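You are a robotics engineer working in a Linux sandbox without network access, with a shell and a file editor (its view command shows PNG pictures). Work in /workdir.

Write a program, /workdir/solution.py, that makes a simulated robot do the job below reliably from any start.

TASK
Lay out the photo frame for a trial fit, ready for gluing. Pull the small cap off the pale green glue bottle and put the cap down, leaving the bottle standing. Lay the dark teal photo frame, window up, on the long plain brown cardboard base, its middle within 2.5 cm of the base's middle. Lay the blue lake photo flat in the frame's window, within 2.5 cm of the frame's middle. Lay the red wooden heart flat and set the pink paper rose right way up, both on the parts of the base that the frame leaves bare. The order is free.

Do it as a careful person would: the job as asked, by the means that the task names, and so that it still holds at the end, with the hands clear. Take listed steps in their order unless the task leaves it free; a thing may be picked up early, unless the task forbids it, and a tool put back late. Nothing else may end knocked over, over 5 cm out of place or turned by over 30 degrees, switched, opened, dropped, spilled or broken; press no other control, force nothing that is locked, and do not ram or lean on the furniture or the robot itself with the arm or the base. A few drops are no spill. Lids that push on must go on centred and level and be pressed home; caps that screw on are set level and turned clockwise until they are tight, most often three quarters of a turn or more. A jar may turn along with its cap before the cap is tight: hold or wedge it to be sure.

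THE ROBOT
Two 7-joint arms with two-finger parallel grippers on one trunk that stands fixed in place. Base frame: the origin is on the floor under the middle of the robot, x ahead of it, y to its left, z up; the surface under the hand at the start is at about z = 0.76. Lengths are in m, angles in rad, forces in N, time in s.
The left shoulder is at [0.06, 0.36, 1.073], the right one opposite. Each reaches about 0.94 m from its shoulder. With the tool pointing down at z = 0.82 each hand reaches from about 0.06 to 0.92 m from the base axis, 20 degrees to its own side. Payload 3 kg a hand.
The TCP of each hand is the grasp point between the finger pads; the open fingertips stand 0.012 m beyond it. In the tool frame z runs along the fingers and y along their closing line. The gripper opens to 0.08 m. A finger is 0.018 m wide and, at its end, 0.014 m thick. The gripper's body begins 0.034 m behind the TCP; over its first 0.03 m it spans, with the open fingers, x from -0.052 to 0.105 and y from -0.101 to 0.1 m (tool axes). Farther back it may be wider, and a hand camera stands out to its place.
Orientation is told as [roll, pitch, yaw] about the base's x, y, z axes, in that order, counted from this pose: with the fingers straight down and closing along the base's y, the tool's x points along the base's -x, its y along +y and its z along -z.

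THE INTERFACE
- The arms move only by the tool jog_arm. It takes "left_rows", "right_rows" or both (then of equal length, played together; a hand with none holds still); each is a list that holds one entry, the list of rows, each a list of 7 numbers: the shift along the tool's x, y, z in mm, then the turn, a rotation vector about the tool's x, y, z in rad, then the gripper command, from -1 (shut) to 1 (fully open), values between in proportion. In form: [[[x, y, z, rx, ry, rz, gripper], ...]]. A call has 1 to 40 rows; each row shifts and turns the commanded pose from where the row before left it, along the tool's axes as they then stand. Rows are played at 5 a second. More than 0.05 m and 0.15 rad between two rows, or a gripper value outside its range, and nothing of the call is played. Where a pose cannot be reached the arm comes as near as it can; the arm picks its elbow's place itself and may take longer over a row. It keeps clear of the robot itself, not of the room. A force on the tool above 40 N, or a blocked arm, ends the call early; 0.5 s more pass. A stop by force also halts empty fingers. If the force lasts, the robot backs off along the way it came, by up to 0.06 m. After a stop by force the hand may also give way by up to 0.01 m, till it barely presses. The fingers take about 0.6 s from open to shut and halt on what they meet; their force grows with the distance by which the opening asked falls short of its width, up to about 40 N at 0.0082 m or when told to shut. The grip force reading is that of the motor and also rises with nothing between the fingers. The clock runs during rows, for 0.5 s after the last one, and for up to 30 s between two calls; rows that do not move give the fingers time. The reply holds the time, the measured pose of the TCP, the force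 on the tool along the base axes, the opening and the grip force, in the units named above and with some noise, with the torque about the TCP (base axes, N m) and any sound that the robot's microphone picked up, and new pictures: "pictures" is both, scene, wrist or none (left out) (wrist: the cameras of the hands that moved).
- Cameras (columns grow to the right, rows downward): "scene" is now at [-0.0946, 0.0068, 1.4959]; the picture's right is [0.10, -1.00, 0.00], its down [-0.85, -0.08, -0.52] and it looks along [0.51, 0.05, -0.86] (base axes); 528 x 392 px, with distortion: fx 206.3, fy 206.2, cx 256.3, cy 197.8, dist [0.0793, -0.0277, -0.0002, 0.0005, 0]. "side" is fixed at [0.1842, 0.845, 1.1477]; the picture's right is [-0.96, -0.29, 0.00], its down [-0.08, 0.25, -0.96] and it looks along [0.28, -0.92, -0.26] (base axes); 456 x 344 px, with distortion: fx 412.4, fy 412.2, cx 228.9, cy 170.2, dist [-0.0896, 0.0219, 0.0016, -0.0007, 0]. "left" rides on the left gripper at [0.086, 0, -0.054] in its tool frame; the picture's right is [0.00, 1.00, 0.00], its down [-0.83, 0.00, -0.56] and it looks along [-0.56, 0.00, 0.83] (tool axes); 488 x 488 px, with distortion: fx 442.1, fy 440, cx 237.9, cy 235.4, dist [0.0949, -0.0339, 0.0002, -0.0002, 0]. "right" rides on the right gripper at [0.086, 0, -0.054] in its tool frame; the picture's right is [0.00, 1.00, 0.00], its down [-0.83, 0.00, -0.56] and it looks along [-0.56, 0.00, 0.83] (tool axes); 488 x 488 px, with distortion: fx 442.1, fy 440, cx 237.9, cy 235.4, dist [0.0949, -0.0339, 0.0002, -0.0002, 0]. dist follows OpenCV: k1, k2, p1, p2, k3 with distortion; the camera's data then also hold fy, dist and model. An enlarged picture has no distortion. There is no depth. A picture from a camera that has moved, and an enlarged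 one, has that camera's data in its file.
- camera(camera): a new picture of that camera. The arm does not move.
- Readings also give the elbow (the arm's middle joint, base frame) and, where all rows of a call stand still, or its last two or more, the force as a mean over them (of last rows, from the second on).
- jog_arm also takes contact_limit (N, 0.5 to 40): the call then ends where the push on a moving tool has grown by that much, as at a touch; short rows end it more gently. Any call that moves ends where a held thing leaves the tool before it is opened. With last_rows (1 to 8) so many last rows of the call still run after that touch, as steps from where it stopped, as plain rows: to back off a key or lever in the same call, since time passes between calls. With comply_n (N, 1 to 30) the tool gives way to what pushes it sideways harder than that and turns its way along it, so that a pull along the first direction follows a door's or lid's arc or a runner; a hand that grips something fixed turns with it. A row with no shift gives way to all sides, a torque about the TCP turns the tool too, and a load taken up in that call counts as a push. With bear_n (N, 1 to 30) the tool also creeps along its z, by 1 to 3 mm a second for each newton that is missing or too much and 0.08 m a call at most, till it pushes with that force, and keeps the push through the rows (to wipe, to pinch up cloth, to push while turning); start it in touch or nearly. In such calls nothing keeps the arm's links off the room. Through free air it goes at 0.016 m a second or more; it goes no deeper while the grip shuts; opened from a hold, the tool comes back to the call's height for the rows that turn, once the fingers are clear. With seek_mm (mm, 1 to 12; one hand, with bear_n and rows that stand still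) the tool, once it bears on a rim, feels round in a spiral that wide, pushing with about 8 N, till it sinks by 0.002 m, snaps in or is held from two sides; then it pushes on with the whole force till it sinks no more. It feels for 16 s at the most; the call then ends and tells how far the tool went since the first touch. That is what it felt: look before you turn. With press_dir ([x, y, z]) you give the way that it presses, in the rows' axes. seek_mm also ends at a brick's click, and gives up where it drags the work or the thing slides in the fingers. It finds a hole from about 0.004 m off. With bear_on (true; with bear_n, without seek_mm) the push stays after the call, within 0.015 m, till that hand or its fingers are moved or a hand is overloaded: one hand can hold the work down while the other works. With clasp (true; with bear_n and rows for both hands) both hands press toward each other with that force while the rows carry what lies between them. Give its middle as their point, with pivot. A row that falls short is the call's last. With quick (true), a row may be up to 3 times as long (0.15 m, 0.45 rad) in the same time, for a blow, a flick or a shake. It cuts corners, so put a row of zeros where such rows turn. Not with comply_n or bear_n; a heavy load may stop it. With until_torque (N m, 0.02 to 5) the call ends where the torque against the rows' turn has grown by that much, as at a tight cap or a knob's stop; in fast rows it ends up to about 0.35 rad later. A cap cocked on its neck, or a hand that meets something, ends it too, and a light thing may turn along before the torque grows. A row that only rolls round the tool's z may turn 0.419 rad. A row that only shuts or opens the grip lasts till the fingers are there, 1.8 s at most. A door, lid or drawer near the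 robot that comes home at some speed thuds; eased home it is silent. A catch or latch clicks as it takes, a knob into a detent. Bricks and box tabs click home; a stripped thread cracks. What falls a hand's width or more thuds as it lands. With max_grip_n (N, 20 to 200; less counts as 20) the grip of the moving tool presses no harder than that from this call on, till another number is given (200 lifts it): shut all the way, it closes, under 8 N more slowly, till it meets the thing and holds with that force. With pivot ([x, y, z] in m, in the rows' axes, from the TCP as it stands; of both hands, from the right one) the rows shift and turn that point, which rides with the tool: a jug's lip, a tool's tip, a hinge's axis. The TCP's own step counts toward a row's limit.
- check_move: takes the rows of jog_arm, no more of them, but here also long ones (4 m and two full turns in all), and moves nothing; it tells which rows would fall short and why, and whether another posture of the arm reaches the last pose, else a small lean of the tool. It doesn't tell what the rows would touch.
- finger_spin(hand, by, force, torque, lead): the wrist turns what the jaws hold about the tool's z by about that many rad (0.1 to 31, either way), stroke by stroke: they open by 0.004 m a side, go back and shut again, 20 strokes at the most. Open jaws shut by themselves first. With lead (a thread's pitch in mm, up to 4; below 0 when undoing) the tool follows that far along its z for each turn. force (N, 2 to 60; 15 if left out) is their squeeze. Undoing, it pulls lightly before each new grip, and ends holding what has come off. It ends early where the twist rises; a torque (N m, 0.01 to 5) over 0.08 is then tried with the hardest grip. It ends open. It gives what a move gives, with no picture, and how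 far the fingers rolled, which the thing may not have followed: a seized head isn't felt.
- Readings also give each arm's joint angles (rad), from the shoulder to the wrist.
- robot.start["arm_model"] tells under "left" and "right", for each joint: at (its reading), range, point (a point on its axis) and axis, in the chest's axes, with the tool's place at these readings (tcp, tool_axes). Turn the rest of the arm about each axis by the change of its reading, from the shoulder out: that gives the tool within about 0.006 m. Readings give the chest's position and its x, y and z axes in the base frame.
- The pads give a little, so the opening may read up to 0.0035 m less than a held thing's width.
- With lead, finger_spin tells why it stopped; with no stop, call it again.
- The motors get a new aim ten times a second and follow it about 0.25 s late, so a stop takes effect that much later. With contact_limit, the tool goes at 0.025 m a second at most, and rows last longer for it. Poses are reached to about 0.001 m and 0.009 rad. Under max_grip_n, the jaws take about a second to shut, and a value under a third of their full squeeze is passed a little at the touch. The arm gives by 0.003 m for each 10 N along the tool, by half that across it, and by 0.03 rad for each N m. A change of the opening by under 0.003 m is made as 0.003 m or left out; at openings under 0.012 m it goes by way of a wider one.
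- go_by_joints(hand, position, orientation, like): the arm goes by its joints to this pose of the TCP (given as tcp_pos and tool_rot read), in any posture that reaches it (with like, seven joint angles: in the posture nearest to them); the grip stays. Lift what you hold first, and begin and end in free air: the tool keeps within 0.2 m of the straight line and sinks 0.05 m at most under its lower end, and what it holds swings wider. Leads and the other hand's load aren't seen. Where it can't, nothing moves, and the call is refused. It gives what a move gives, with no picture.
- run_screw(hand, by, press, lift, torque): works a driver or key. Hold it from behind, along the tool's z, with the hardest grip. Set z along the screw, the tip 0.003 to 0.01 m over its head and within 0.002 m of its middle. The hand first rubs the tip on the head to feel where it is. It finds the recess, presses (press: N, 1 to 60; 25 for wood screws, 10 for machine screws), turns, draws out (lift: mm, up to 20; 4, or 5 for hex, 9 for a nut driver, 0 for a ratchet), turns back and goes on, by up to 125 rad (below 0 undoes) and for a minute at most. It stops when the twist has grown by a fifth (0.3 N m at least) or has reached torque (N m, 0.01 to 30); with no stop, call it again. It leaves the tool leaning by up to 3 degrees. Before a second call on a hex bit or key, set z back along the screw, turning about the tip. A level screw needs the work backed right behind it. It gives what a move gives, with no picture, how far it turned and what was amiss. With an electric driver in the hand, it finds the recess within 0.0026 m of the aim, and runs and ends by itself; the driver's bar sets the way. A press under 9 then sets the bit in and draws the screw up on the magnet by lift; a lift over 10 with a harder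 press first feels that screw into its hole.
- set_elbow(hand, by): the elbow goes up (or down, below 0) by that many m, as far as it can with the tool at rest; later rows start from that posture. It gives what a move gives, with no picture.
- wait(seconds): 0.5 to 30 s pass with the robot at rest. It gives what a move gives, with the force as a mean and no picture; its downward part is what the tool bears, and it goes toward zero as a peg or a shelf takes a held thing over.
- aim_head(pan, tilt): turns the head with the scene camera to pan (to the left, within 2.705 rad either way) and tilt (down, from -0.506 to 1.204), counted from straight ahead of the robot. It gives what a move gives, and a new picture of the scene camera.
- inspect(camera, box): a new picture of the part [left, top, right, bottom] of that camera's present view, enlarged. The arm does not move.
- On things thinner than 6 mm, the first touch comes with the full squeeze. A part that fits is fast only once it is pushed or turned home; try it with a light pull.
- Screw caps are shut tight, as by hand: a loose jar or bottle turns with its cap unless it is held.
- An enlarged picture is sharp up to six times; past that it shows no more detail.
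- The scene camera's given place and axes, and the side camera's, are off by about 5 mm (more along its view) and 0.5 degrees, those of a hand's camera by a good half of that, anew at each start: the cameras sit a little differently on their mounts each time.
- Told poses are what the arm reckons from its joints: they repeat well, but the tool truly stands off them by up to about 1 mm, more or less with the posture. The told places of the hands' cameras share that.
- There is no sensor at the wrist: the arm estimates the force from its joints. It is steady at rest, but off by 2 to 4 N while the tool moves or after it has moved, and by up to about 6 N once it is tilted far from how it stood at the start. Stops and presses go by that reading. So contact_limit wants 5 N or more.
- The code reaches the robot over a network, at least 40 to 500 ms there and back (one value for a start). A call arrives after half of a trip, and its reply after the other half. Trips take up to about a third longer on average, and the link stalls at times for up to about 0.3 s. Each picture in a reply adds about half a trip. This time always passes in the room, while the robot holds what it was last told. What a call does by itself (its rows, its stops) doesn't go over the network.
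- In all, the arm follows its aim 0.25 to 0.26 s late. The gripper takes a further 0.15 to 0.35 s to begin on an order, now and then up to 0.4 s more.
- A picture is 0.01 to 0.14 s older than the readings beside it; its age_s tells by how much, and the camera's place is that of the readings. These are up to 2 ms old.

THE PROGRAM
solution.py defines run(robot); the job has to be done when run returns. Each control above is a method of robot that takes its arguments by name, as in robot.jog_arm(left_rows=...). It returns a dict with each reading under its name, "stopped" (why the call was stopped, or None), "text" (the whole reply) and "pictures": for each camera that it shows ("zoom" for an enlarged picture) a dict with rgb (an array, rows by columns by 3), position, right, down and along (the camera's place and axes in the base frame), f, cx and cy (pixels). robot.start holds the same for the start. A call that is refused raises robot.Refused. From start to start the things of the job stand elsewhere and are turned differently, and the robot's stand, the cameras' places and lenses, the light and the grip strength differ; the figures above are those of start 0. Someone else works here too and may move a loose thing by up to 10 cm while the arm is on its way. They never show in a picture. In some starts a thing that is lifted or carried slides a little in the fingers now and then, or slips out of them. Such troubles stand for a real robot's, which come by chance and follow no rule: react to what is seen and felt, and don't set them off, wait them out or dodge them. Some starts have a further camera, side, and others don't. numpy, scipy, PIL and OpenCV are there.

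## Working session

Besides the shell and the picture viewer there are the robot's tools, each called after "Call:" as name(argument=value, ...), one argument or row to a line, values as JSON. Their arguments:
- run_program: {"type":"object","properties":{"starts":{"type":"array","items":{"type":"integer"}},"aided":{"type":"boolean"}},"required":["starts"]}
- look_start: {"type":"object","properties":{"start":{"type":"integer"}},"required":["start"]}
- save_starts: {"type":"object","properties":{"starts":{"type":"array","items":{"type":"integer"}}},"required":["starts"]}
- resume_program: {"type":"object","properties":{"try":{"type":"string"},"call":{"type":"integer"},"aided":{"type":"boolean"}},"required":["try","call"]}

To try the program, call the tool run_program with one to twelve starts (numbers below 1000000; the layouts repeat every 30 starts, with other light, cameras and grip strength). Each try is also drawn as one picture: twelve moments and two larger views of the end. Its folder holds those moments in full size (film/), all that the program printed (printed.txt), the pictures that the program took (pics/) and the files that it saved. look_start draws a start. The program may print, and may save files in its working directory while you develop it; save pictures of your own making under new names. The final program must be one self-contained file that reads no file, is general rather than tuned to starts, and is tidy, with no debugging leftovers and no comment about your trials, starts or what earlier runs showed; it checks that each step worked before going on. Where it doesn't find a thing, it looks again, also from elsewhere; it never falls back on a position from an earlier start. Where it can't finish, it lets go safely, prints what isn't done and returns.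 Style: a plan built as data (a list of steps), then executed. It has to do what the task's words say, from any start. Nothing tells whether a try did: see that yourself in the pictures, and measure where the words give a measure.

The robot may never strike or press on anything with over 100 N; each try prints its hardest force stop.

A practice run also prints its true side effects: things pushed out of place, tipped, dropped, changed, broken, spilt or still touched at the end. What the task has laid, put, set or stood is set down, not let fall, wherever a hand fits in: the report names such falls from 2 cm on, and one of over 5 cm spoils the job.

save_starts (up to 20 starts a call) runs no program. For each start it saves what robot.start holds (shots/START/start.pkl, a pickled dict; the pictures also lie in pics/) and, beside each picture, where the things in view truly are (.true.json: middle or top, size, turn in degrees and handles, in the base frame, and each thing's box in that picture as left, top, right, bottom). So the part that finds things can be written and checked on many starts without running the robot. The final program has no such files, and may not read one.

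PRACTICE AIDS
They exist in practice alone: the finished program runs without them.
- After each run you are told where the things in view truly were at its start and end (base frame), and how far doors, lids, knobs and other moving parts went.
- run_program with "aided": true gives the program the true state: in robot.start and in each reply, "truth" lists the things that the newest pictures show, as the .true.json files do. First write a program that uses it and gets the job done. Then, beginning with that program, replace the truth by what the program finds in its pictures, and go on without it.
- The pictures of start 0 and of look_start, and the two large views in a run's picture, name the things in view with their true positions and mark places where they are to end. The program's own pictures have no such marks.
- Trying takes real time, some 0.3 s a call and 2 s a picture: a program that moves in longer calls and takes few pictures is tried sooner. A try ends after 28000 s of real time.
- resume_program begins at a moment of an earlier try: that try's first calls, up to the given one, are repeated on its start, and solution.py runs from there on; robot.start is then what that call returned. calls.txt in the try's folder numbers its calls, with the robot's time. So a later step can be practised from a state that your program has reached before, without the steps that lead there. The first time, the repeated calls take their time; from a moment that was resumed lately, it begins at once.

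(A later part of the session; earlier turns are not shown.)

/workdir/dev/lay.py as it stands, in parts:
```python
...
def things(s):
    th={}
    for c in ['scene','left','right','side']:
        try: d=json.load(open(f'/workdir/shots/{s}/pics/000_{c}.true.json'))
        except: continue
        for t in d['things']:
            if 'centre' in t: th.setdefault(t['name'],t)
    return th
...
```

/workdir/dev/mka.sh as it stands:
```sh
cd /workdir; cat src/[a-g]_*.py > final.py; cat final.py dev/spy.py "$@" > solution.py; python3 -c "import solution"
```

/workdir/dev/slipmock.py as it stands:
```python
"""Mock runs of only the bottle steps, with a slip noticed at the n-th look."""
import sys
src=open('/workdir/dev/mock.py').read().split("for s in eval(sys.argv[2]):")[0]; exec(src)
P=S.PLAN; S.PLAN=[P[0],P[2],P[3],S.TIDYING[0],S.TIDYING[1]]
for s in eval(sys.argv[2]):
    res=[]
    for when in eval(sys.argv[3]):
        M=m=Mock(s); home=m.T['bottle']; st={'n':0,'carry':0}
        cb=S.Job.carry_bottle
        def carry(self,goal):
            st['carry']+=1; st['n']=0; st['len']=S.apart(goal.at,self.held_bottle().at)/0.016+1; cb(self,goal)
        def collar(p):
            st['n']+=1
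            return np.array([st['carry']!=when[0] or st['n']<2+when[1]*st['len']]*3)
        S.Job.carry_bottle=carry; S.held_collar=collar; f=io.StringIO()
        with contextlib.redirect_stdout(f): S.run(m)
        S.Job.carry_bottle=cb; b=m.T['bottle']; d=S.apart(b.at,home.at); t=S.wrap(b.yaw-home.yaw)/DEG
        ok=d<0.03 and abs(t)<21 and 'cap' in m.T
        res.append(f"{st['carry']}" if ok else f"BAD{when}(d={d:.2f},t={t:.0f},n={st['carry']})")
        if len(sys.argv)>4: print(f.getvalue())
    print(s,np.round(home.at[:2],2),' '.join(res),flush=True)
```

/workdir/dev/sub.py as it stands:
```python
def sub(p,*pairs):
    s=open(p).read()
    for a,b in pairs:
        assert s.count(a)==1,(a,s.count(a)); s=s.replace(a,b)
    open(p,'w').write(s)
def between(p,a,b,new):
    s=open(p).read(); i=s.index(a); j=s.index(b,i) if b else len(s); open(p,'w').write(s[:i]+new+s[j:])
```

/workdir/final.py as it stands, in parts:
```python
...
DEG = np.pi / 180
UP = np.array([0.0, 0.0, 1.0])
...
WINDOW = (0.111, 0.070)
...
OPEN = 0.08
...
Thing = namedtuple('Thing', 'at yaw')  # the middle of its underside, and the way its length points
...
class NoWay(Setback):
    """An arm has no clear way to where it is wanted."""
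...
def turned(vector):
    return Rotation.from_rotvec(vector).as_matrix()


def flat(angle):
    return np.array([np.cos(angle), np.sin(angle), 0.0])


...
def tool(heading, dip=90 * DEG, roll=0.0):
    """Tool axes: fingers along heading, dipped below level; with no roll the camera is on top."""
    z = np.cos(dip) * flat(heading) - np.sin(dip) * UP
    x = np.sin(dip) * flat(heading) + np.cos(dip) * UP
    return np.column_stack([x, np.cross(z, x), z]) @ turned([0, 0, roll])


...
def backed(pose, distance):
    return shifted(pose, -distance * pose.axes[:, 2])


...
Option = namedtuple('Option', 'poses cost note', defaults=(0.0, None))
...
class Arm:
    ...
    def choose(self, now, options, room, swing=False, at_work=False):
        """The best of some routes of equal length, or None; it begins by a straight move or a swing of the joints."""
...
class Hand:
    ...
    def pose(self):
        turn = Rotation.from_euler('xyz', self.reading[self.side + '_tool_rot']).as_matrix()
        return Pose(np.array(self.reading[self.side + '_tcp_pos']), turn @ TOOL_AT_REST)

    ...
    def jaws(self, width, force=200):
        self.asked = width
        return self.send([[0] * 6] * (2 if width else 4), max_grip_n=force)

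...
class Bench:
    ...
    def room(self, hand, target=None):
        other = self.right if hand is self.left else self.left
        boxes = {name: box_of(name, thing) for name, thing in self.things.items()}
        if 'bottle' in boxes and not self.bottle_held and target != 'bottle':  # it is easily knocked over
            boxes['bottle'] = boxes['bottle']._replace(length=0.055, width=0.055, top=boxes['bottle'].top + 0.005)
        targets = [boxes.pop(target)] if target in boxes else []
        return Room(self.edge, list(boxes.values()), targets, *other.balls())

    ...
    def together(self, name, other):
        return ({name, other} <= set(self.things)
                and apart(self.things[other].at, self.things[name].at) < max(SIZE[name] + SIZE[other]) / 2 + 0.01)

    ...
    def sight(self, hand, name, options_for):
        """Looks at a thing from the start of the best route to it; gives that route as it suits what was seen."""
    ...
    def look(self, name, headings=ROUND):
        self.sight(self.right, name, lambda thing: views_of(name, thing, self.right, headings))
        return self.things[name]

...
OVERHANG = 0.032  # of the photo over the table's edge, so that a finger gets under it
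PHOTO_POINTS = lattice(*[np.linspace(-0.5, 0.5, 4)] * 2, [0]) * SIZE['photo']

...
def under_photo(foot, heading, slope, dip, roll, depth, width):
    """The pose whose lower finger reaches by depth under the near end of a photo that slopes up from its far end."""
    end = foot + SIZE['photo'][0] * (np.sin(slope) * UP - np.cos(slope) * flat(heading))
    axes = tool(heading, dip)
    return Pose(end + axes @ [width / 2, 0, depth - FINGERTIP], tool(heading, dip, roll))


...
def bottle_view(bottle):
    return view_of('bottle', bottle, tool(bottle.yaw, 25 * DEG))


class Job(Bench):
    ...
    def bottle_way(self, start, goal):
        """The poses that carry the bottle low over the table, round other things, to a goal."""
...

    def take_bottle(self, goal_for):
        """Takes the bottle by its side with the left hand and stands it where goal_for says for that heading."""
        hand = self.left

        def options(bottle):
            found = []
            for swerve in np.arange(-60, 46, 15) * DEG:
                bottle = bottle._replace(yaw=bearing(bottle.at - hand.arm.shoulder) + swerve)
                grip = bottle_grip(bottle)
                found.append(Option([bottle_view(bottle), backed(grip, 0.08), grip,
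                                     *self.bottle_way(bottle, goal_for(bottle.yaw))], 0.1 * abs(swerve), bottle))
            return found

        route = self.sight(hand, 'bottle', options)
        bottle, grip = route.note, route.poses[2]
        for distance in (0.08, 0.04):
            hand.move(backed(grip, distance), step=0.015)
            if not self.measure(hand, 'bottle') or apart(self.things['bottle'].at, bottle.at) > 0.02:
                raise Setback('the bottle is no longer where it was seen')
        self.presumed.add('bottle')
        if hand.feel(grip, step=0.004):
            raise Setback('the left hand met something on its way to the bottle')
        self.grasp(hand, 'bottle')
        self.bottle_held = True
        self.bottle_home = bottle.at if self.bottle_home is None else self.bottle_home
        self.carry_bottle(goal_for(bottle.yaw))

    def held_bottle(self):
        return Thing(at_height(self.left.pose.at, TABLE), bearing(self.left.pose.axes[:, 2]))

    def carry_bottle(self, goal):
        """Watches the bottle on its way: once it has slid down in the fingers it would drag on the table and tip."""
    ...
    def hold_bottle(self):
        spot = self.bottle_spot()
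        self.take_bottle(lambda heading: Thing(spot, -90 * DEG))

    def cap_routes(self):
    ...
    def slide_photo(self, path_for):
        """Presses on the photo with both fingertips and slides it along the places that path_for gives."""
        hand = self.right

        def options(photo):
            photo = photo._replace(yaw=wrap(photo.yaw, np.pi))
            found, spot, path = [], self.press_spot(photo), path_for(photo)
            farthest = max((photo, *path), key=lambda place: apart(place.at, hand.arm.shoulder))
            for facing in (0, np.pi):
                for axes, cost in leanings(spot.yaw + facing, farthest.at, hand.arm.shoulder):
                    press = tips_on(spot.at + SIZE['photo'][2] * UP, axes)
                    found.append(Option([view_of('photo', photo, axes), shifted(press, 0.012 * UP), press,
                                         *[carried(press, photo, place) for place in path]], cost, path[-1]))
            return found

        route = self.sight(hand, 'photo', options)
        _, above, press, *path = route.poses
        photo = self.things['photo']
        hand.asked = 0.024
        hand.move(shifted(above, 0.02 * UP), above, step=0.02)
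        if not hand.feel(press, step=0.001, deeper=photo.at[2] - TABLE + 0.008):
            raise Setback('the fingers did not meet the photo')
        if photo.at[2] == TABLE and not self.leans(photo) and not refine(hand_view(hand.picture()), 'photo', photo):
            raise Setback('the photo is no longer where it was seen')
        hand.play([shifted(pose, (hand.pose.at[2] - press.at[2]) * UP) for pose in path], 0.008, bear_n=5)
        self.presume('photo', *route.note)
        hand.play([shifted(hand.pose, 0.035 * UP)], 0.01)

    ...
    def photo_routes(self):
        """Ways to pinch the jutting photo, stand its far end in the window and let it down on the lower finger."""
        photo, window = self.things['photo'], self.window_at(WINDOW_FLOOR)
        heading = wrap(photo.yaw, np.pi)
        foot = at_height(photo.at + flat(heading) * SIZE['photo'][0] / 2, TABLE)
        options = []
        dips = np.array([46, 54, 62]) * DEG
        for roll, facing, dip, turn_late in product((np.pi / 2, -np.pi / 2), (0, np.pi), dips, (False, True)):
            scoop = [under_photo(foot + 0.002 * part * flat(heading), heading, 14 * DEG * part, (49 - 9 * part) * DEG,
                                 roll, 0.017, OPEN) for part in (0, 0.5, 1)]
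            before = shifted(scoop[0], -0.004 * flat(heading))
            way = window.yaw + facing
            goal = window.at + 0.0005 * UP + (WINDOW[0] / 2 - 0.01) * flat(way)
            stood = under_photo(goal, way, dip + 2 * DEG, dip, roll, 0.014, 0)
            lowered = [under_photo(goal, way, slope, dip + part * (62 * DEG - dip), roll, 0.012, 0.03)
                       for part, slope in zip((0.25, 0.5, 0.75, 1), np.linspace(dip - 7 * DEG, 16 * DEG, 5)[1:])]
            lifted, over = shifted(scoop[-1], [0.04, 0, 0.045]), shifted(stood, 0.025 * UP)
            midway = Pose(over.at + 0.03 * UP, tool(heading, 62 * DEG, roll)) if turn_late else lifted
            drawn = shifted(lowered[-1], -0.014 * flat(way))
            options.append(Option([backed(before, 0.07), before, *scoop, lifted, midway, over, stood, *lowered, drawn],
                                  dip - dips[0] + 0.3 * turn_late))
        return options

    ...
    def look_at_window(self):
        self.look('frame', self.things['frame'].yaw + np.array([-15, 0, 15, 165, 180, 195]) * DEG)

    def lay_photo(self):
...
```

```bash
cd /workdir; grep -n -E "STEP|PRINT|see .* bottle|survey" runs/033_start71/log.txt | cut -c1-150 | head -50; sed -n 12,50p runs/033_start71/log.txt | grep " l n" | cut -c1-100 | head -12; sed -n 190,198p runs/033_start71/log.txt | cut -c1-100; sed -n 216,235p runs/033_start71/log.txt | cut -c1-130
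```

```text
1:STEP look over the table 0
4: survey frame 0.94 [0.4063 0.0604 0.76  ] 0.0
5: survey base 0.92 [ 0.5779 -0.1989  0.76  ] 84.4
6: survey photo 0.71 [ 0.7029 -0.0493  0.76  ] 5.6
7: survey heart 0.96 [ 0.7997 -0.2306  0.76  ] 0.0
8: survey rose 0.73 [ 0.4842 -0.3513  0.76  ] 0.0
9: survey bottle 0.77 [0.8274 0.0029 0.76  ] 0.0
10:STEP true the cameras 7
21:STEP hold the bottle 14
23: see 16 bottle 0.84 [ 0.8266 -0.0099  0.76  ] 0.0 
25: see 18 bottle 0.68 [ 0.8277 -0.0113  0.76  ] 0.0 
27: see 20 bottle 0.79 [ 0.8274 -0.0111  0.76  ] 0.0 
45:PRINT Trying to hold the bottle: the bottle has shifted in the fingers.
54: see 62 bottle 0.83 [0.6741 0.1339 0.76  ] 0.0 
56: see 64 bottle 0.68 [0.6747 0.1327 0.76  ] 0.0 
58: see 66 bottle 0.79 [0.675  0.1327 0.76  ] 0.0 
79:STEP pull the cap off and put it down 104
83: see 108 bottle 0.77 [0.5022 0.2971 0.76  ] 0.0 
93:STEP lay the frame on the base 117
109:STEP lay the photo in the window 130
139:STEP lay the heart on the base 155
149:PRINT Trying to lay the heart on the base: the heart is not in the fingers (opening 0.0000 m).
172:STEP set the rose right way up on the base 184
193:STEP take the right hand clear 201
195:STEP stand the bottle back in its place 202
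202:PRINT Trying to stand the bottle back in its place: the bottle has shifted in the fingers.
210:PRINT Trying to stand the bottle back in its place: no clear way for the left arm.
212:PRINT Trying to stand the bottle back in its place: no clear way for the left arm.
213:PRINT Trying to stand the bottle back in its place: no clear way for the left arm.
214:PRINT Trying to stand the bottle back in its place: no clear way for the left arm.
215:PRINT Trying to stand the bottle back in its place: no clear way for the left arm.
216:STEP see that the cap stands 223
219:STEP take the left hand clear 225
221:STEP look over the finished work 226
231:STEP take the right hand clear 230
233:STEP stand the bottle back in its place 231
234:PRINT Trying to stand the bottle back in its place: no clear way for the left arm.
235:PRINT Trying to stand the bottle back in its place: no clear way for the left arm.
236:PRINT Trying to stand the bottle back in its place: no clear way for the left arm.
237:PRINT Trying to stand the bottle back in its place: no clear way for the left arm.
238:PRINT Trying to stand the bottle back in its place: no clear way for the left arm.
239:PRINT Trying to stand the bottle back in its place: no clear way for the left arm.
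240:PRINT Not done: stand the bottle back in its place.
  15 t=28.7 jog l n=17 p=[0.7612, 0.0973, 0.9549] F=[-2.5, 0.0, -0.6] op=0.0799 
  17 t=31.9 jog l n=9 p=[0.7826, 0.0558, 0.8381] F=[-3.4, -1.2, -1.3] op=0.0799 
  19 t=33.8 jog l n=3 p=[0.8038, 0.0234, 0.8324] F=[-2.3, -2.3, -0.8] op=0.0799 
  21 t=37.3 jog l n=11 p=[0.8269, -0.0109, 0.8292] F=[-3.1, -1.2, -1.3] op=0.0799 
  22 t=41.5 jog l n=4 p=[0.8271, -0.0105, 0.8296] F=[-4.1, -1.5, -1.1] op=0.0377 
  24 t=43.1 jog l n=2 p=[0.8268, -0.0103, 0.8419] F=[-2.6, -1.0, -1.4] op=0.0377 
  26 t=44.8 jog l n=2 p=[0.8154, 0.0002, 0.842] F=[-2.6, -1.6, -2.3] op=0.0377 
  28 t=46.4 jog l n=2 p=[0.8062, 0.01, 0.8421] F=[-1.5, -1.2, -0.4] op=0.0377 
  30 t=48.1 jog l n=2 p=[0.7945, 0.0203, 0.8426] F=[-2.3, -1.9, -1.8] op=0.0377 
  32 t=49.7 jog l n=2 p=[0.7832, 0.0304, 0.8417] F=[-2.3, -2.8, -2.0] op=0.0377 
  34 t=51.4 jog l n=2 p=[0.7734, 0.0414, 0.8421] F=[-2.9, -3.1, -3.0] op=0.0377 
  36 t=53.0 jog l n=2 p=[0.7623, 0.0524, 0.8423] F=[-3.1, -1.8, -2.8] op=0.0377 
 see 199 rose 0.77 [ 0.5744 -0.2975  0.77  ] 0.0 
  200 t=346.6 jog r n=5 p=[0.5748, -0.2571, 0.8636] F=[0.4, 0.3, 0.2] op=0.0799 
 see 201 rose 0.77 [ 0.5738 -0.2961  0.77  ] 0.0 
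STEP take the right hand clear 201
  202 t=350.3 jog r n=12 p=[0.4197, -0.4489, 1.1502] F=[1.5, -0.7, -0.3] op=0.0799 
STEP stand the bottle back in its place 202
  204 t=351.9 jog l n=2 p=[0.5015, 0.3001, 0.842] F=[-1.4, -0.2, -1.7] op=0.0377 
  206 t=353.6 jog l n=2 p=[0.5132, 0.2895, 0.8411] F=[-2.3, -0.8, -2.5] op=0.0377 
  208 t=355.2 jog l n=2 p=[0.5245, 0.2797, 0.8422] F=[-2.2, 1.2, -1.8] op=0.0377 
STEP see that the cap stands 223
  224 t=378.9 jog l n=7 p=[0.4504, 0.3084, 0.8579] F=[-0.2, 0.7, -2.0] op=0.0799 
 see 225 cap 0.71 [0.4487 0.2715 0.76  ] 48.0 tilt None
STEP take the left hand clear 225
  226 t=382.7 jog l n=12 p=[0.4203, 0.4498, 1.1502] F=[0.3, -0.9, -1.3] op=0.0799 
STEP look over the finished work 226
  227 t=384.8 jog r n=6 p=[0.479, -0.27, 1.0076] F=[-1.0, -1.6, -0.7] op=0.0799 
 see 228 frame 0.61 [ 0.5804 -0.2103  0.77  ] -5.6 
 see 228 base 0.63 [ 0.5815 -0.2127  0.76  ] 85.2 
 see 228 heart 0.93 [ 0.5867 -0.129   0.77  ] 231.0 
 see 228 rose 0.86 [ 0.5741 -0.2978  0.77  ] 0.0 
  229 t=387.0 jog r n=3 p=[0.5216, -0.2198, 0.9362] F=[1.4, -0.1, -0.9] op=0.0799 
 see 230 frame 0.62 [ 0.5805 -0.2097  0.77  ] -5.5 
 see 230 photo 0.70 [ 0.5856 -0.2107  0.774 ] -5.1 
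 window [-1.4 -0.9] [0.8 0.9 1.  1. ] 0.999 seated True
STEP take the right hand clear 230
  231 t=390.4 jog r n=9 p=[0.4206, -0.4504, 1.1496] F=[0.8, 0.2, -0.1] op=0.0799 
STEP stand the bottle back in its place 231
PRINT Trying to stand the bottle back in its place: no clear way for the left arm.
PRINT Trying to stand the bottle back in its place: no clear way for the left arm.
```

```bash
cd /workdir; cat > /tmp/ed.py <<'EOF'
import sys; sys.path.insert(0,'/workdir/dev')
from sub import *
W='/workdir/src/f_work.py'
sub(W,
('''    def take_bottle(self, goal_for):
        """Takes the bottle by its side with the left hand and stands it where goal_for says for that heading."""
''','''    def take_bottle(self, goals_for):
        """Takes the bottle by its side with the left hand and stands it at one of the goals that go with the grip."""
'''),
('''                found.append(Option([bottle_view(bottle), backed(grip, 0.08), grip,
                                     *self.bottle_way(bottle, goal_for(bottle.yaw))], 0.1 * abs(swerve), bottle))
            return found

        route = self.sight(hand, 'bottle', options)
        bottle, grip = route.note, route.poses[2]
''','''                for goal, cost in goals_for(bottle):
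                    poses = [bottle_view(bottle), backed(grip, 0.08), grip, *self.bottle_way(bottle, goal)]
                    found.append(Option(poses, cost + 0.1 * abs(swerve), (bottle, goal)))
            return found

        route = self.sight(hand, 'bottle', options)
        (bottle, goal), grip = route.note, route.poses[2]
'''),
('''        self.carry_bottle(goal_for(bottle.yaw))
''','''        self.carry_bottle(goal)
'''),
('''        self.take_bottle(lambda heading: Thing(spot, -90 * DEG))
''','''        self.take_bottle(lambda bottle: [(Thing(spot, -90 * DEG), 0)])
'''),
('''        hand = self.left

        def home(heading):
            return Thing(self.bottle_home, heading - self.bottle_turn)

        if self.bottle_held:
            self.carry_bottle(home(self.held_bottle().yaw))
        else:
            self.take_bottle(home)
''','''        """Stands the bottle back as it stood; where the arm cannot do that in one go, it first only turns it."""
        hand = self.left

        def goals(bottle):
            turns = [bottle._replace(yaw=bottle.yaw - part * self.bottle_turn) for part in (1, 0.5)]
            return [(turns[0]._replace(at=self.bottle_home), 0), (turns[0], 1), (turns[1], 1.5)]

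        options = [Option(self.bottle_way(self.held_bottle(), goal), cost, goal)
                   for goal, cost in goals(self.held_bottle())] if self.bottle_held else []
        route = options and hand.arm.choose(hand.joints, options, self.room(hand, 'bottle'), at_work=True)
        if route:
            self.carry_bottle(route.note)
        elif not self.bottle_held:
            self.take_bottle(goals)
'''),
('''            goal = window.at + 0.0005 * UP + (WINDOW[0] / 2 - 0.01) * flat(way)
            stood = under_photo(goal, way, dip + 2 * DEG, dip, roll, 0.014, 0)
''','''            goal = window.at + 0.0005 * UP + (WINDOW[0] / 2 - 0.0125) * flat(way)
            stood = under_photo(goal, way, dip + 2 * DEG, dip, roll, 0.014, 0)
            stood = stood._replace(axes=turned(-PINCH_SKEW * tool(way, dip)[:, 0]) @ stood.axes)
'''),
('''PHOTO_POINTS =''','''PINCH_SKEW = 1.5 * DEG  # by which the curled photo points left of the fingers that pinch it
PHOTO_POINTS ='''),
('''        route = self.sight(hand, 'photo', options)
        _, above, press, *path = route.poses
''','''        route = self.sight(hand, 'photo', options)
        if self.photo_seated:
            return
        _, above, press, *path = route.poses
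'''),
('''        self.look('frame', self.things['frame'].yaw + np.array([-15, 0, 15, 165, 180, 195]) * DEG)
''','''        """Looks along the window and, unless the photo shows to be seated, from its other end too."""
        for _ in range(2):
            self.look('frame', self.things['frame'].yaw + np.array([-15, 0, 15, 165, 180, 195]) * DEG)
            if self.photo_seated or not self.together('frame', 'photo'):
                return
            self.poor_views.append(self.right.pose.axes)
'''))
EOF
cp final.py final_before_skew.py; python3 /tmp/ed.py; sh dev/mka.sh
sed -i "s/return np.array(\[st\['carry'\]!=when\[0\] or st\['n'\]<2+when\[1\]\*st\['len'\]\]\*3)/return np.array([st['n']<2+when.get(st['carry'],9)*st['len']]*3)/" dev/slipmock.py
cd dev; W="[{},{1:.45,3:.15},{1:.2,3:.3},{1:.7,3:.5},{1:.3,2:.5,4:.1},{1:.5,3:.8},{1:.1,2:.1,3:.1,5:.2}]"; time (OMP_NUM_THREADS=1 python3 slipmock.py ../solution.py "range(0,30,2)" "$W" > /tmp/a.txt & OMP_NUM_THREADS=1 python3 slipmock.py ../solution.py "range(1,30,2)" "$W" > /tmp/b.txt; wait); sort -n /tmp/a.txt /tmp/b.txt
```

```text
0 [0.5  0.26] 2 4 4 4 5 4 6
1 [0.73 0.08] 2 4 4 4 5 4 6
2 [0.86 0.04] 2 5 4 4 6 4 6
3 [0.66 0.19] 2 4 4 4 5 4 6
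4 [0.68 0.08] 2 4 5 4 6 4 6
5 [0.69 0.16] 2 4 4 4 6 4 6
6 [0.76 0.31] 2 4 4 4 6 5 7
7 [0.71 0.22] 2 5 4 4 6 5 7
8 [0.78 0.17] 2 5 4 5 6 5 6
9 [0.8 0.1] 2 4 4 4 6 4 6
10 [0.75 0.11] 2 4 4 4 5 4 6
11 [ 0.83 -0.01] 2 5 4 4 6 4 6
12 [0.84 0.01] 2 5 4 4 6 4 6
13 [0.58 0.22] 2 4 4 4 5 4 6
14 [0.64 0.01] 2 4 4 4 5 4 6
15 [0.89 0.1 ] 2 5 4 4 6 4 6
16 [0.75 0.31] 2 5 4 5 6 5 7
17 [0.92 0.1 ] 2 5 4 4 6 4 6
18 [ 0.75 -0.  ] 2 4 4 4 6 4 6
19 [0.74 0.02] 2 4 4 4 5 4 6
20 [0.88 0.11] 2 4 4 4 6 4 6
21 [0.78 0.31] 2 5 4 4 6 5 6
22 [0.83 0.15] 2 4 4 4 6 5 6
23 [0.72 0.25] 2 5 4 5 6 5 6
24 [0.79 0.12] 2 4 4 4 6 4 6
25 [0.64 0.33] 2 4 4 4 5 4 6
26 [0.63 0.06] 2 4 4 4 5 4 6
27 [0.7  0.28] 2 4 4 4 6 4 7
28 [0.68 0.36] 2 4 4 4 5 4 6
29 [0.79 0.19] 2 5 4 5 6 5 6
real	5m3.124s
user	9m13.457s
sys	0m44.583s
```

```bash
cd /workdir; cat > /tmp/ed.py <<'EOF'
import sys; sys.path.insert(0,'/workdir/dev')
from sub import *
W='/workdir/src/f_work.py'
between(W,'    def return_bottle(self):','''        self.bottle_held = False
        hand.jaws(OPEN)''','''    def goals_home(self, bottle):
        """The bottle's own place and turn or, dearer, a mere turn from which a new grip gets it there; with costs."""
        whole, half = (bottle._replace(yaw=bottle.yaw - part * self.bottle_turn) for part in (1, 0.5))
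        return [(whole._replace(at=self.bottle_home), 0), (whole, 1), (half, 1.5)]

    def return_bottle(self):
        hand, bottle = self.left, self.held_bottle()
        if self.bottle_held:
            options = [Option(self.bottle_way(bottle, goal), cost, goal) for goal, cost in self.goals_home(bottle)]
            route = hand.arm.choose(hand.joints, options, self.room(hand, 'bottle'), at_work=True)
            if route is None:
                raise NoWay('the bottle has to be taken anew')
            self.carry_bottle(route.note)
        else:
            self.take_bottle(self.goals_home)
''')
EOF
python3 /tmp/ed.py; sh dev/mka.sh dev/exp_photo.py; awk 'length>120' final.py
```

```text
(no output)
```

Call:
run_program(
  starts=[72,73,60,16,33,35,37,39,51,55],
  aided=true,
)

```text
start 72: the program ran to its end; ended at 158 s after 72 calls; force stops 0; side effects: none; picture: runs/035_start72/film.png
truly, at the start (base frame, m): glue bottle middle [0.841, 0.007, 0.824], turned -130.0 degrees; photo frame middle [0.593, -0.071, 0.765], turned -90.0 degrees; cardboard base top [0.63, -0.26, 0.77], turned -4.0 degrees; lake photo middle [0.75, -0.11, 0.761], its own corners [[0.698, -0.084, 0.76], [0.706, -0.148, 0.76], [0.802, -0.136, 0.76], [0.794, -0.073, 0.76]], 100% lying open; wooden heart middle [0.769, -0.423, 0.762], turned 118.0 degrees; cardboard base middle [0.629, -0.262, 0.765], turned 0.0 degrees; rolled paper rose middle [0.414, -0.383, 0.766], turned 130.0 degrees
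truly, at the end (base frame, m): glue bottle middle [0.841, 0.007, 0.824], turned -130.0 degrees; photo frame middle [0.633, -0.261, 0.775], turned -94.0 degrees; cardboard base top [0.63, -0.26, 0.77], turned -4.0 degrees; lake photo middle [0.632, -0.263, 0.775], its own corners [[0.586, -0.229, 0.774], [0.582, -0.292, 0.774], [0.679, -0.298, 0.774], [0.682, -0.234, 0.774]], 100% lying open; wooden heart middle [0.769, -0.423, 0.762], turned 118.0 degrees; cardboard base middle [0.629, -0.262, 0.765], turned 0.0 degrees; rolled paper rose middle [0.414, -0.383, 0.766], turned 130.0 degrees; masking tape roll middle [0.93, -0.3, 0.769], turned -90.0 degrees; glue bottle cap middle [0.841, 0.007, 0.88], turned -130.0 degrees; green paper sheet middle [0.8, -0.618, 0.762], its own corners [[0.691, -0.473, 0.761], [0.699, -0.768, 0.77], [0.909, -0.762, 0.774], [0.901, -0.467, 0.761]], 100% lying open
truly, parts that move: printer lid turns from 0 (shut) to 105 (open) degrees: -0 at the start, -0 to -0 on the way, -0 at the end
Not done: pull the cap off and put it down; lay the heart on the base; set the rose right way up on the base; take the right hand clear; see that the cap stands.

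start 73: the program ran to its end; ended at 122 s after 58 calls; force stops 0; side effects: none; picture: runs/035_start73/film.png
truly, at the start (base frame, m): glue bottle middle [0.581, 0.216, 0.824], turned 5.0 degrees; photo frame middle [0.397, 0.036, 0.765], turned -90.0 degrees; cardboard base top [0.549, -0.201, 0.77], turned 67.0 degrees; lake photo middle [0.65, -0.01, 0.761], its own corners [[0.598, 0.016, 0.76], [0.606, -0.048, 0.76], [0.702, -0.036, 0.76], [0.694, 0.027, 0.76]], 100% lying open; wooden heart middle [0.747, -0.222, 0.762], turned -51.0 degrees; cardboard base middle [0.551, -0.202, 0.765], turned 71.0 degrees; rolled paper rose middle [0.462, -0.346, 0.766], turned 151.0 degrees; glue bottle cap middle [0.581, 0.216, 0.88], turned 5.0 degrees; cardboard dress cut-out middle [0.705, 0.285, 0.762], turned -85.0 degrees; cardboard strut middle [0.75, 0.36, 0.762], turned -102.0 degrees; poppies photo middle [0.625, 0.51, 0.762], its own corners [[0.582, 0.549, 0.76], [0.572, 0.486, 0.76], [0.668, 0.471, 0.76], [0.678, 0.534, 0.76]], 100% lying open
truly, at the end (base frame, m): glue bottle middle [0.581, 0.216, 0.824], turned 5.0 degrees; photo frame middle [0.55, -0.198, 0.775], turned -24.0 degrees; cardboard base top [0.549, -0.201, 0.77], turned 67.0 degrees; lake photo middle [0.55, -0.206, 0.776], its own corners [[0.598, -0.174, 0.774], [0.54, -0.149, 0.774], [0.501, -0.238, 0.774], [0.56, -0.264, 0.774]], 100% lying open; wooden heart middle [0.747, -0.222, 0.762], turned -51.0 degrees; cardboard base middle [0.551, -0.202, 0.765], turned 71.0 degrees; rolled paper rose middle [0.462, -0.346, 0.766], turned 151.0 degrees; masking tape roll middle [0.83, -0.2, 0.769], turned -90.0 degrees; glue bottle cap middle [0.581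, 0.216, 0.88], turned 5.0 degrees; green paper sheet middle [0.7, -0.518, 0.762], its own corners [[0.591, -0.373, 0.761], [0.599, -0.668, 0.77], [0.809, -0.661, 0.774], [0.801, -0.367, 0.761]], 100% lying open; poppies photo middle [0.625, 0.51, 0.762], its own corners [[0.582, 0.549, 0.76], [0.572, 0.486, 0.76], [0.668, 0.471, 0.76], [0.678, 0.534, 0.76]], 100% lying open
truly, parts that move: printer power key slides from 0 (shut) to 2 (open) mm: -0 at the start, -0 to -0 on the way, -0 at the end; printer print key slides from 0 (shut) to 2 (open) mm: -0 at the start, -0 to -0 on the way, -0 at the end
Not done: pull the cap off and put it down; lay the heart on the base; set the rose right way up on the base; take the right hand clear; see that the cap stands.

start 60: the program ran to its end; ended at 145 s after 75 calls; force stops 0; side effects: none; picture: runs/035_start60/film.png
truly, at the start (base frame, m): glue bottle middle [0.503, 0.26, 0.824], turned 53.0 degrees; photo frame middle [0.464, 0.041, 0.765], turned -90.0 degrees; cardboard base top [0.54, -0.184, 0.77], turned 87.0 degrees; lake photo middle [0.6, -0.06, 0.761], its own corners [[0.548, -0.034, 0.76], [0.556, -0.098, 0.76], [0.652, -0.086, 0.76], [0.644, -0.023, 0.76]], 100% lying open; wooden heart middle [0.588, -0.29, 0.762], turned -76.0 degrees; cardboard base middle [0.542, -0.185, 0.765], turned 91.0 degrees; rolled paper rose middle [0.339, -0.341, 0.766], turned -109.0 degrees; glue bottle cap middle [0.503, 0.26, 0.88], turned 53.0 degrees; masking tape roll middle [0.78, -0.25, 0.769], turned -90.0 degrees; cardboard dress cut-out middle [0.655, 0.235, 0.762], turned -85.0 degrees; cardboard strut middle [0.7, 0.31, 0.762], turned -102.0 degrees; poppies photo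 middle [0.575, 0.46, 0.762], its own corners [[0.532, 0.499, 0.76], [0.522, 0.436, 0.76], [0.618, 0.421, 0.76], [0.628, 0.484, 0.76]], 100% lying open; green paper sheet middle [0.65, -0.568, 0.762], its own corners [[0.541, -0.423, 0.761], [0.549, -0.718, 0.77], [0.759, -0.711, 0.774], [0.751, -0.417, 0.761]], 100% lying open
truly, at the end (base frame, m): glue bottle middle [0.503, 0.26, 0.824], turned 53.0 degrees; photo frame middle [0.543, -0.185, 0.775], turned 176.0 degrees; cardboard base top [0.54, -0.184, 0.77], turned 87.0 degrees; lake photo middle [0.543, -0.188, 0.775], its own corners [[0.577, -0.141, 0.774], [0.513, -0.138, 0.774], [0.509, -0.235, 0.774], [0.573, -0.238, 0.774]], 100% lying open; wooden heart middle [0.627, -0.189, 0.772], turned -86.0 degrees; cardboard base middle [0.542, -0.185, 0.765], turned 91.0 degrees; rolled paper rose middle [0.339, -0.341, 0.766], turned -109.0 degrees; masking tape roll middle [0.78, -0.25, 0.769], turned -90.0 degrees; glue bottle cap middle [0.503, 0.26, 0.88], turned 53.0 degrees; green paper sheet middle [0.65, -0.568, 0.762], its own corners [[0.541, -0.423, 0.761], [0.549, -0.718, 0.77], [0.759, -0.711, 0.774], [0.751, -0.417, 0.761]], 100% lying open; poppies photo middle [0.575, 0.46, 0.762], its own corners [[0.532, 0.499, 0.76], [0.522, 0.436, 0.76], [0.618, 0.421, 0.76], [0.628, 0.484, 0.76]], 100% lying open
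truly, parts that move: printer power key slides from 0 (shut) to 2 (open) mm: -0 at the start, -0 to -0 on the way, -0 at the end; printer lid turns from 0 (shut) to 105 (open) degrees: -0 at the start, -0 to -0 on the way, -0 at the end
Not done: pull the cap off and put it down; set the rose right way up on the base; take the right hand clear; see that the cap stands.

start 16: the program ran to its end; ended at 139 s after 70 calls; force stops 0; side effects: none; picture: runs/035_start16/film.png
truly, at the start (base frame, m): glue bottle middle [0.752, 0.312, 0.824], turned 27.0 degrees; photo frame middle [0.445, -0.035, 0.765], turned -90.0 degrees; cardboard base top [0.63, -0.21, 0.77], turned -4.0 degrees; lake photo middle [0.75, -0.06, 0.761], its own corners [[0.698, -0.034, 0.76], [0.706, -0.098, 0.76], [0.802, -0.086, 0.76], [0.794, -0.023, 0.76]], 100% lying open; wooden heart middle [0.79, -0.375, 0.762], turned -24.0 degrees; cardboard base middle [0.629, -0.212, 0.765], turned 0.0 degrees; rolled paper rose middle [0.517, -0.373, 0.766], turned 136.0 degrees; glue bottle cap middle [0.752, 0.312, 0.88], turned 27.0 degrees; poppies photo middle [0.725, 0.46, 0.762], its own corners [[0.682, 0.499, 0.76], [0.672, 0.436, 0.76], [0.768, 0.421, 0.76], [0.778, 0.484, 0.76]], 100% lying open; cardboard dress cut-out middle [0.805, 0.235, 0.762], turned -85.0 degrees; cardboard strut middle [0.85, 0.31, 0.762], turned -102.0 degrees; masking tape roll middle [0.93, -0.25, 0.769], turned -90.0 degrees; marked backing board middle [0.86, 0.435, 0.762], turned -4.0 degrees
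truly, at the end (base frame, m): glue bottle middle [0.752, 0.312, 0.824], turned 27.0 degrees; photo frame middle [0.632, -0.209, 0.775], turned -96.0 degrees; cardboard base top [0.63, -0.21, 0.77], turned -4.0 degrees; lake photo middle [0.635, -0.211, 0.776], its own corners [[0.59, -0.174, 0.774], [0.584, -0.238, 0.774], [0.68, -0.248, 0.774], [0.687, -0.184, 0.774]], 100% lying open; wooden heart middle [0.79, -0.375, 0.762], turned -24.0 degrees; cardboard base middle [0.629, -0.212, 0.765], turned 0.0 degrees; rolled paper rose middle [0.517, -0.373, 0.766], turned 136.0 degrees; masking tape roll middle [0.93, -0.25, 0.769], turned -90.0 degrees; green paper sheet middle [0.8, -0.568, 0.762], its own corners [[0.691, -0.423, 0.761], [0.699, -0.718, 0.77], [0.909, -0.712, 0.774], [0.901, -0.417, 0.761]], 100% lying open; glue bottle cap middle [0.752, 0.312, 0.88], turned 27.0 degrees
truly, parts that move: printer power key slides from 0 (shut) to 2 (open) mm: -0 at the start, -0 to -0 on the way, -0 at the end; printer lid turns from 0 (shut) to 105 (open) degrees: -0 at the start, -0 to -0 on the way, -0 at the end
Trying to lay the frame on the base: the frame is not in the fingers (opening 0.0000 m).
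Not done: pull the cap off and put it down; lay the heart on the base; set the rose right way up on the base; take the right hand clear; see that the cap stands.

start 33: the program ran to its end; ended at 157 s after 72 calls; force stops 0; side effects: none; picture: runs/035_start33/film.png
truly, at the start (base frame, m): glue bottle middle [0.661, 0.194, 0.824], turned -39.0 degrees; photo frame middle [0.508, -0.033, 0.765], turned -90.0 degrees; cardboard base top [0.63, -0.26, 0.77], turned -4.0 degrees; lake photo middle [0.75, -0.11, 0.761], its own corners [[0.698, -0.084, 0.76], [0.706, -0.148, 0.76], [0.802, -0.136, 0.76], [0.794, -0.072, 0.76]], 100% lying open; wooden heart middle [0.842, -0.278, 0.762], turned 83.0 degrees; cardboard base middle [0.629, -0.262, 0.765], turned 0.0 degrees; rolled paper rose middle [0.594, -0.463, 0.766], turned 120.0 degrees; glue bottle cap middle [0.661, 0.194, 0.88], turned -39.0 degrees; cardboard dress cut-out middle [0.805, 0.185, 0.762], turned -85.0 degrees; poppies photo middle [0.725, 0.41, 0.762], its own corners [[0.682, 0.449, 0.76], [0.672, 0.386, 0.76], [0.768, 0.371, 0.76], [0.778, 0.434, 0.76]], 100% lying open; cardboard strut middle [0.85, 0.26, 0.762], turned -102.0 degrees
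truly, at the end (base frame, m): glue bottle middle [0.661, 0.194, 0.824], turned -39.0 degrees; photo frame middle [0.63, -0.259, 0.775], turned -95.0 degrees; cardboard base top [0.63, -0.26, 0.77], turned -4.0 degrees; lake photo middle [0.633, -0.262, 0.776], its own corners [[0.587, -0.226, 0.774], [0.582, -0.29, 0.774], [0.679, -0.297, 0.774], [0.684, -0.234, 0.774]], 100% lying open; wooden heart middle [0.842, -0.278, 0.762], turned 83.0 degrees; cardboard base middle [0.629, -0.262, 0.765], turned 0.0 degrees; rolled paper rose middle [0.594, -0.463, 0.766], turned 120.0 degrees; masking tape roll middle [0.93, -0.3, 0.769], turned -90.0 degrees; glue bottle cap middle [0.661, 0.194, 0.88], turned -39.0 degrees
truly, parts that move: printer power key slides from 0 (shut) to 2 (open) mm: -0 at the start, -0 to -0 on the way, -0 at the end; printer lid turns from 0 (shut) to 105 (open) degrees: -0 at the start, -0 to -0 on the way, -0 at the end
Trying to lay the frame on the base: the right hand did not get there: stopped in row 6 (right hand): the held thing left the tool; the commanded pose is now the measured one.
Not done: pull the cap off and put it down; lay the heart on the base; set the rose right way up on the base; take the right hand clear; see that the cap stands.

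start 35: the program ran to its end; ended at 137 s after 60 calls; force stops 0; side effects: none; picture: runs/035_start35/film.png
truly, at the start (base frame, m): glue bottle middle [0.687, 0.16, 0.824], turned 105.0 degrees; photo frame middle [0.513, -0.051, 0.765], turned -90.0 degrees; cardboard base top [0.71, -0.234, 0.77], turned -75.0 degrees; lake photo middle [0.8, -0.06, 0.761], its own corners [[0.748, -0.034, 0.76], [0.756, -0.098, 0.76], [0.852, -0.086, 0.76], [0.844, -0.023, 0.76]], 100% lying open; wooden heart middle [0.831, -0.379, 0.762], turned -63.0 degrees; cardboard base middle [0.708, -0.234, 0.765], turned -71.0 degrees; rolled paper rose middle [0.538, -0.293, 0.766], turned 153.0 degrees; glue bottle cap middle [0.687, 0.16, 0.88], turned 105.0 degrees; cardboard dress cut-out middle [0.855, 0.235, 0.762], turned -85.0 degrees
truly, at the end (base frame, m): glue bottle middle [0.687, 0.16, 0.824], turned 105.0 degrees; photo frame middle [0.71, -0.237, 0.775], turned -163.0 degrees; cardboard base top [0.71, -0.234, 0.77], turned -75.0 degrees; lake photo middle [0.711, -0.239, 0.776], its own corners [[0.727, -0.184, 0.774], [0.666, -0.203, 0.774], [0.695, -0.295, 0.774], [0.756, -0.276, 0.774]], 100% lying open; wooden heart middle [0.831, -0.379, 0.762], turned -63.0 degrees; cardboard base middle [0.708, -0.234, 0.765], turned -71.0 degrees; rolled paper rose middle [0.538, -0.293, 0.766], turned 153.0 degrees; masking tape roll middle [0.98, -0.25, 0.769], turned -90.0 degrees; green paper sheet middle [0.85, -0.568, 0.762], its own corners [[0.741, -0.423, 0.761], [0.749, -0.718, 0.77], [0.959, -0.712, 0.774], [0.951, -0.417, 0.761]], 100% lying open
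truly, parts that move: printer lid turns from 0 (shut) to 105 (open) degrees: -0 at the start, -0 to -0 on the way, -0 at the end
Not done: pull the cap off and put it down; lay the heart on the base; set the rose right way up on the base; take the right hand clear; see that the cap stands.

start 37: the program ran to its end; ended at 111 s after 60 calls; force stops 0; side effects: none; picture: runs/035_start37/film.png
truly, at the start (base frame, m): glue bottle middle [0.712, 0.216, 0.824], turned -69.0 degrees; photo frame middle [0.509, -0.041, 0.765], turned -90.0 degrees; cardboard base top [0.689, -0.205, 0.77], turned 102.0 degrees; lake photo middle [0.8, -0.06, 0.761], its own corners [[0.748, -0.034, 0.76], [0.756, -0.098, 0.76], [0.852, -0.086, 0.76], [0.844, -0.023, 0.76]], 100% lying open; wooden heart middle [0.804, -0.369, 0.762], turned -102.0 degrees; cardboard base middle [0.691, -0.205, 0.765], turned 106.0 degrees; rolled paper rose middle [0.498, -0.252, 0.766], turned -163.0 degrees; glue bottle cap middle [0.712, 0.216, 0.88], turned -69.0 degrees
truly, at the end (base frame, m): glue bottle middle [0.712, 0.216, 0.824], turned -69.0 degrees; photo frame middle [0.689, -0.206, 0.775], turned -170.0 degrees; cardboard base top [0.689, -0.205, 0.77], turned 102.0 degrees; lake photo middle [0.688, -0.21, 0.778], its own corners [[0.712, -0.158, 0.774], [0.649, -0.167, 0.779], [0.663, -0.263, 0.781], [0.726, -0.254, 0.774]], 100% lying open; wooden heart middle [0.804, -0.369, 0.762], turned -102.0 degrees; cardboard base middle [0.691, -0.205, 0.765], turned 106.0 degrees; rolled paper rose middle [0.498, -0.252, 0.766], turned -163.0 degrees; masking tape roll middle [0.98, -0.25, 0.769], turned -90.0 degrees; green paper sheet middle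 [0.85, -0.568, 0.762], its own corners [[0.741, -0.423, 0.761], [0.749, -0.718, 0.77], [0.959, -0.712, 0.774], [0.951, -0.417, 0.761]], 100% lying open
truly, parts that move: printer lid turns from 0 (shut) to 105 (open) degrees: -0 at the start, -0 to -0 on the way, -0 at the end
Not done: pull the cap off and put it down; lay the heart on the base; set the rose right way up on the base; take the right hand clear; see that the cap stands.

start 39: the program ran to its end; ended at 120 s after 60 calls; force stops 0; side effects: none; picture: runs/035_start39/film.png
truly, at the start (base frame, m): glue bottle middle [0.801, 0.102, 0.824], turned 27.0 degrees; photo frame middle [0.608, -0.005, 0.765], turned -90.0 degrees; cardboard base top [0.63, -0.21, 0.77], turned -4.0 degrees; lake photo middle [0.75, -0.06, 0.761], its own corners [[0.698, -0.034, 0.76], [0.706, -0.098, 0.76], [0.802, -0.086, 0.76], [0.794, -0.023, 0.76]], 100% lying open; wooden heart middle [0.775, -0.251, 0.762], turned 133.0 degrees; cardboard base middle [0.629, -0.212, 0.765], turned 0.0 degrees; rolled paper rose middle [0.516, -0.382, 0.766], turned -10.0 degrees; glue bottle cap middle [0.801, 0.102, 0.88], turned 27.0 degrees; cardboard dress cut-out middle [0.805, 0.235, 0.762], turned -85.0 degrees; poppies photo middle [0.725, 0.46, 0.762], its own corners [[0.682, 0.499, 0.76], [0.672, 0.436, 0.76], [0.768, 0.421, 0.76], [0.778, 0.484, 0.76]], 100% lying open; cardboard strut middle [0.85, 0.31, 0.762], turned -102.0 degrees; marked backing board middle [0.86, 0.435, 0.762], turned -4.0 degrees
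truly, at the end (base frame, m): glue bottle middle [0.801, 0.102, 0.824], turned 27.0 degrees; photo frame middle [0.63, -0.21, 0.775], turned -95.0 degrees; cardboard base top [0.63, -0.21, 0.77], turned -4.0 degrees; lake photo middle [0.633, -0.21, 0.776], its own corners [[0.588, -0.174, 0.774], [0.582, -0.237, 0.774], [0.678, -0.246, 0.774], [0.684, -0.183, 0.774]], 100% lying open; wooden heart middle [0.775, -0.251, 0.762], turned 133.0 degrees; cardboard base middle [0.629, -0.212, 0.765], turned 0.0 degrees; rolled paper rose middle [0.516, -0.382, 0.766], turned -10.0 degrees; masking tape roll middle [0.93, -0.25, 0.769], turned -90.0 degrees; glue bottle cap middle [0.801, 0.102, 0.88], turned 27.0 degrees
truly, parts that move: printer lid turns from 0 (shut) to 105 (open) degrees: -0 at the start, -0 to -0 on the way, -0 at the end
Not done: pull the cap off and put it down; lay the heart on the base; set the rose right way up on the base; take the right hand clear; see that the cap stands.

start 51: the program ran to its end; ended at 141 s after 64 calls; force stops 0; side effects: none; picture: runs/035_start51/film.png
truly, at the start (base frame, m): glue bottle middle [0.78, 0.31, 0.824], turned -132.0 degrees; photo frame middle [0.621, 0.07, 0.765], turned -90.0 degrees; cardboard base top [0.698, -0.178, 0.77], turned 74.0 degrees; lake photo middle [0.8, -0.06, 0.761], its own corners [[0.748, -0.034, 0.76], [0.756, -0.098, 0.76], [0.852, -0.086, 0.76], [0.844, -0.023, 0.76]], 100% lying open; wooden heart middle [0.806, -0.292, 0.762], turned 67.0 degrees; cardboard base middle [0.7, -0.179, 0.765], turned 78.0 degrees; rolled paper rose middle [0.496, -0.281, 0.766], turned 40.0 degrees; glue bottle cap middle [0.78, 0.31, 0.88], turned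 -132.0 degrees; poppies photo middle [0.775, 0.46, 0.762], its own corners [[0.732, 0.499, 0.76], [0.722, 0.436, 0.76], [0.818, 0.421, 0.76], [0.828, 0.484, 0.76]], 100% lying open; cardboard dress cut-out middle [0.855, 0.235, 0.762], turned -85.0 degrees; cardboard strut middle [0.9, 0.31, 0.762], turned -102.0 degrees
truly, at the end (base frame, m): glue bottle middle [0.78, 0.31, 0.824], turned -132.0 degrees; photo frame middle [0.699, -0.177, 0.775], turned -17.0 degrees; cardboard base top [0.698, -0.178, 0.77], turned 74.0 degrees; lake photo middle [0.701, -0.185, 0.775], its own corners [[0.745, -0.147, 0.774], [0.683, -0.13, 0.774], [0.656, -0.223, 0.774], [0.718, -0.241, 0.774]], 100% lying open; wooden heart middle [0.806, -0.292, 0.762], turned 67.0 degrees; cardboard base middle [0.7, -0.179, 0.765], turned 78.0 degrees; rolled paper rose middle [0.496, -0.281, 0.766], turned 40.0 degrees; masking tape roll middle [0.98, -0.25, 0.769], turned -90.0 degrees; cardboard dress cut-out middle [0.855, 0.235, 0.762], turned -85.0 degrees; glue bottle cap middle [0.78, 0.31, 0.88], turned -132.0 degrees
truly, parts that move: printer lid turns from 0 (shut) to 105 (open) degrees: -0 at the start, -0 to -0 on the way, -0 at the end
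Not done: pull the cap off and put it down; lay the heart on the base; set the rose right way up on the base; take the right hand clear; see that the cap stands.

start 55: the program ran to its end; ended at 126 s after 60 calls; force stops 0; side effects: none; picture: runs/035_start55/film.png
truly, at the start (base frame, m): glue bottle middle [0.635, 0.326, 0.824], turned -74.0 degrees; photo frame middle [0.535, 0.048, 0.765], turned -90.0 degrees; cardboard base top [0.58, -0.21, 0.77], turned -4.0 degrees; lake photo middle [0.7, -0.06, 0.761], its own corners [[0.648, -0.034, 0.76], [0.656, -0.098, 0.76], [0.752, -0.086, 0.76], [0.744, -0.023, 0.76]], 100% lying open; wooden heart middle [0.7, -0.246, 0.762], turned -7.0 degrees; cardboard base middle [0.579, -0.212, 0.765], turned 0.0 degrees; rolled paper rose middle [0.423, -0.299, 0.766], turned -114.0 degrees; glue bottle cap middle [0.635, 0.326, 0.88], turned -74.0 degrees; poppies photo middle [0.675, 0.46, 0.762], its own corners [[0.632, 0.499, 0.76], [0.622, 0.436, 0.76], [0.718, 0.421, 0.76], [0.728, 0.484, 0.76]], 100% lying open; cardboard dress cut-out middle [0.755, 0.235, 0.762], turned -85.0 degrees; cardboard strut middle [0.8, 0.31, 0.762], turned -102.0 degrees
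truly, at the end (base frame, m): glue bottle middle [0.635, 0.326, 0.824], turned -74.0 degrees; photo frame middle [0.581, -0.212, 0.775], turned -95.0 degrees; cardboard base top [0.58, -0.21, 0.77], turned -4.0 degrees; lake photo middle [0.584, -0.214, 0.775], its own corners [[0.538, -0.179, 0.774], [0.533, -0.242, 0.774], [0.63, -0.25, 0.774], [0.635, -0.186, 0.774]], 100% lying open; wooden heart middle [0.7, -0.246, 0.762], turned -7.0 degrees; cardboard base middle [0.579, -0.212, 0.765], turned 0.0 degrees; rolled paper rose middle [0.423, -0.299, 0.766], turned -114.0 degrees; glue bottle cap middle [0.635, 0.326, 0.88], turned -74.0 degrees; masking tape roll middle [0.88, -0.25, 0.769], turned -90.0 degrees; green paper sheet middle [0.75, -0.568, 0.762], its own corners [[0.641, -0.423, 0.761], [0.649, -0.718, 0.77], [0.859, -0.712, 0.774], [0.851, -0.417, 0.761]], 100% lying open
truly, parts that move: printer lid turns from 0 (shut) to 105 (open) degrees: -0 at the start, -0 to -0 on the way, -0 at the end
Not done: pull the cap off and put it down; lay the heart on the base; set the rose right way up on the base; take the right hand clear; see that the cap stands.
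```

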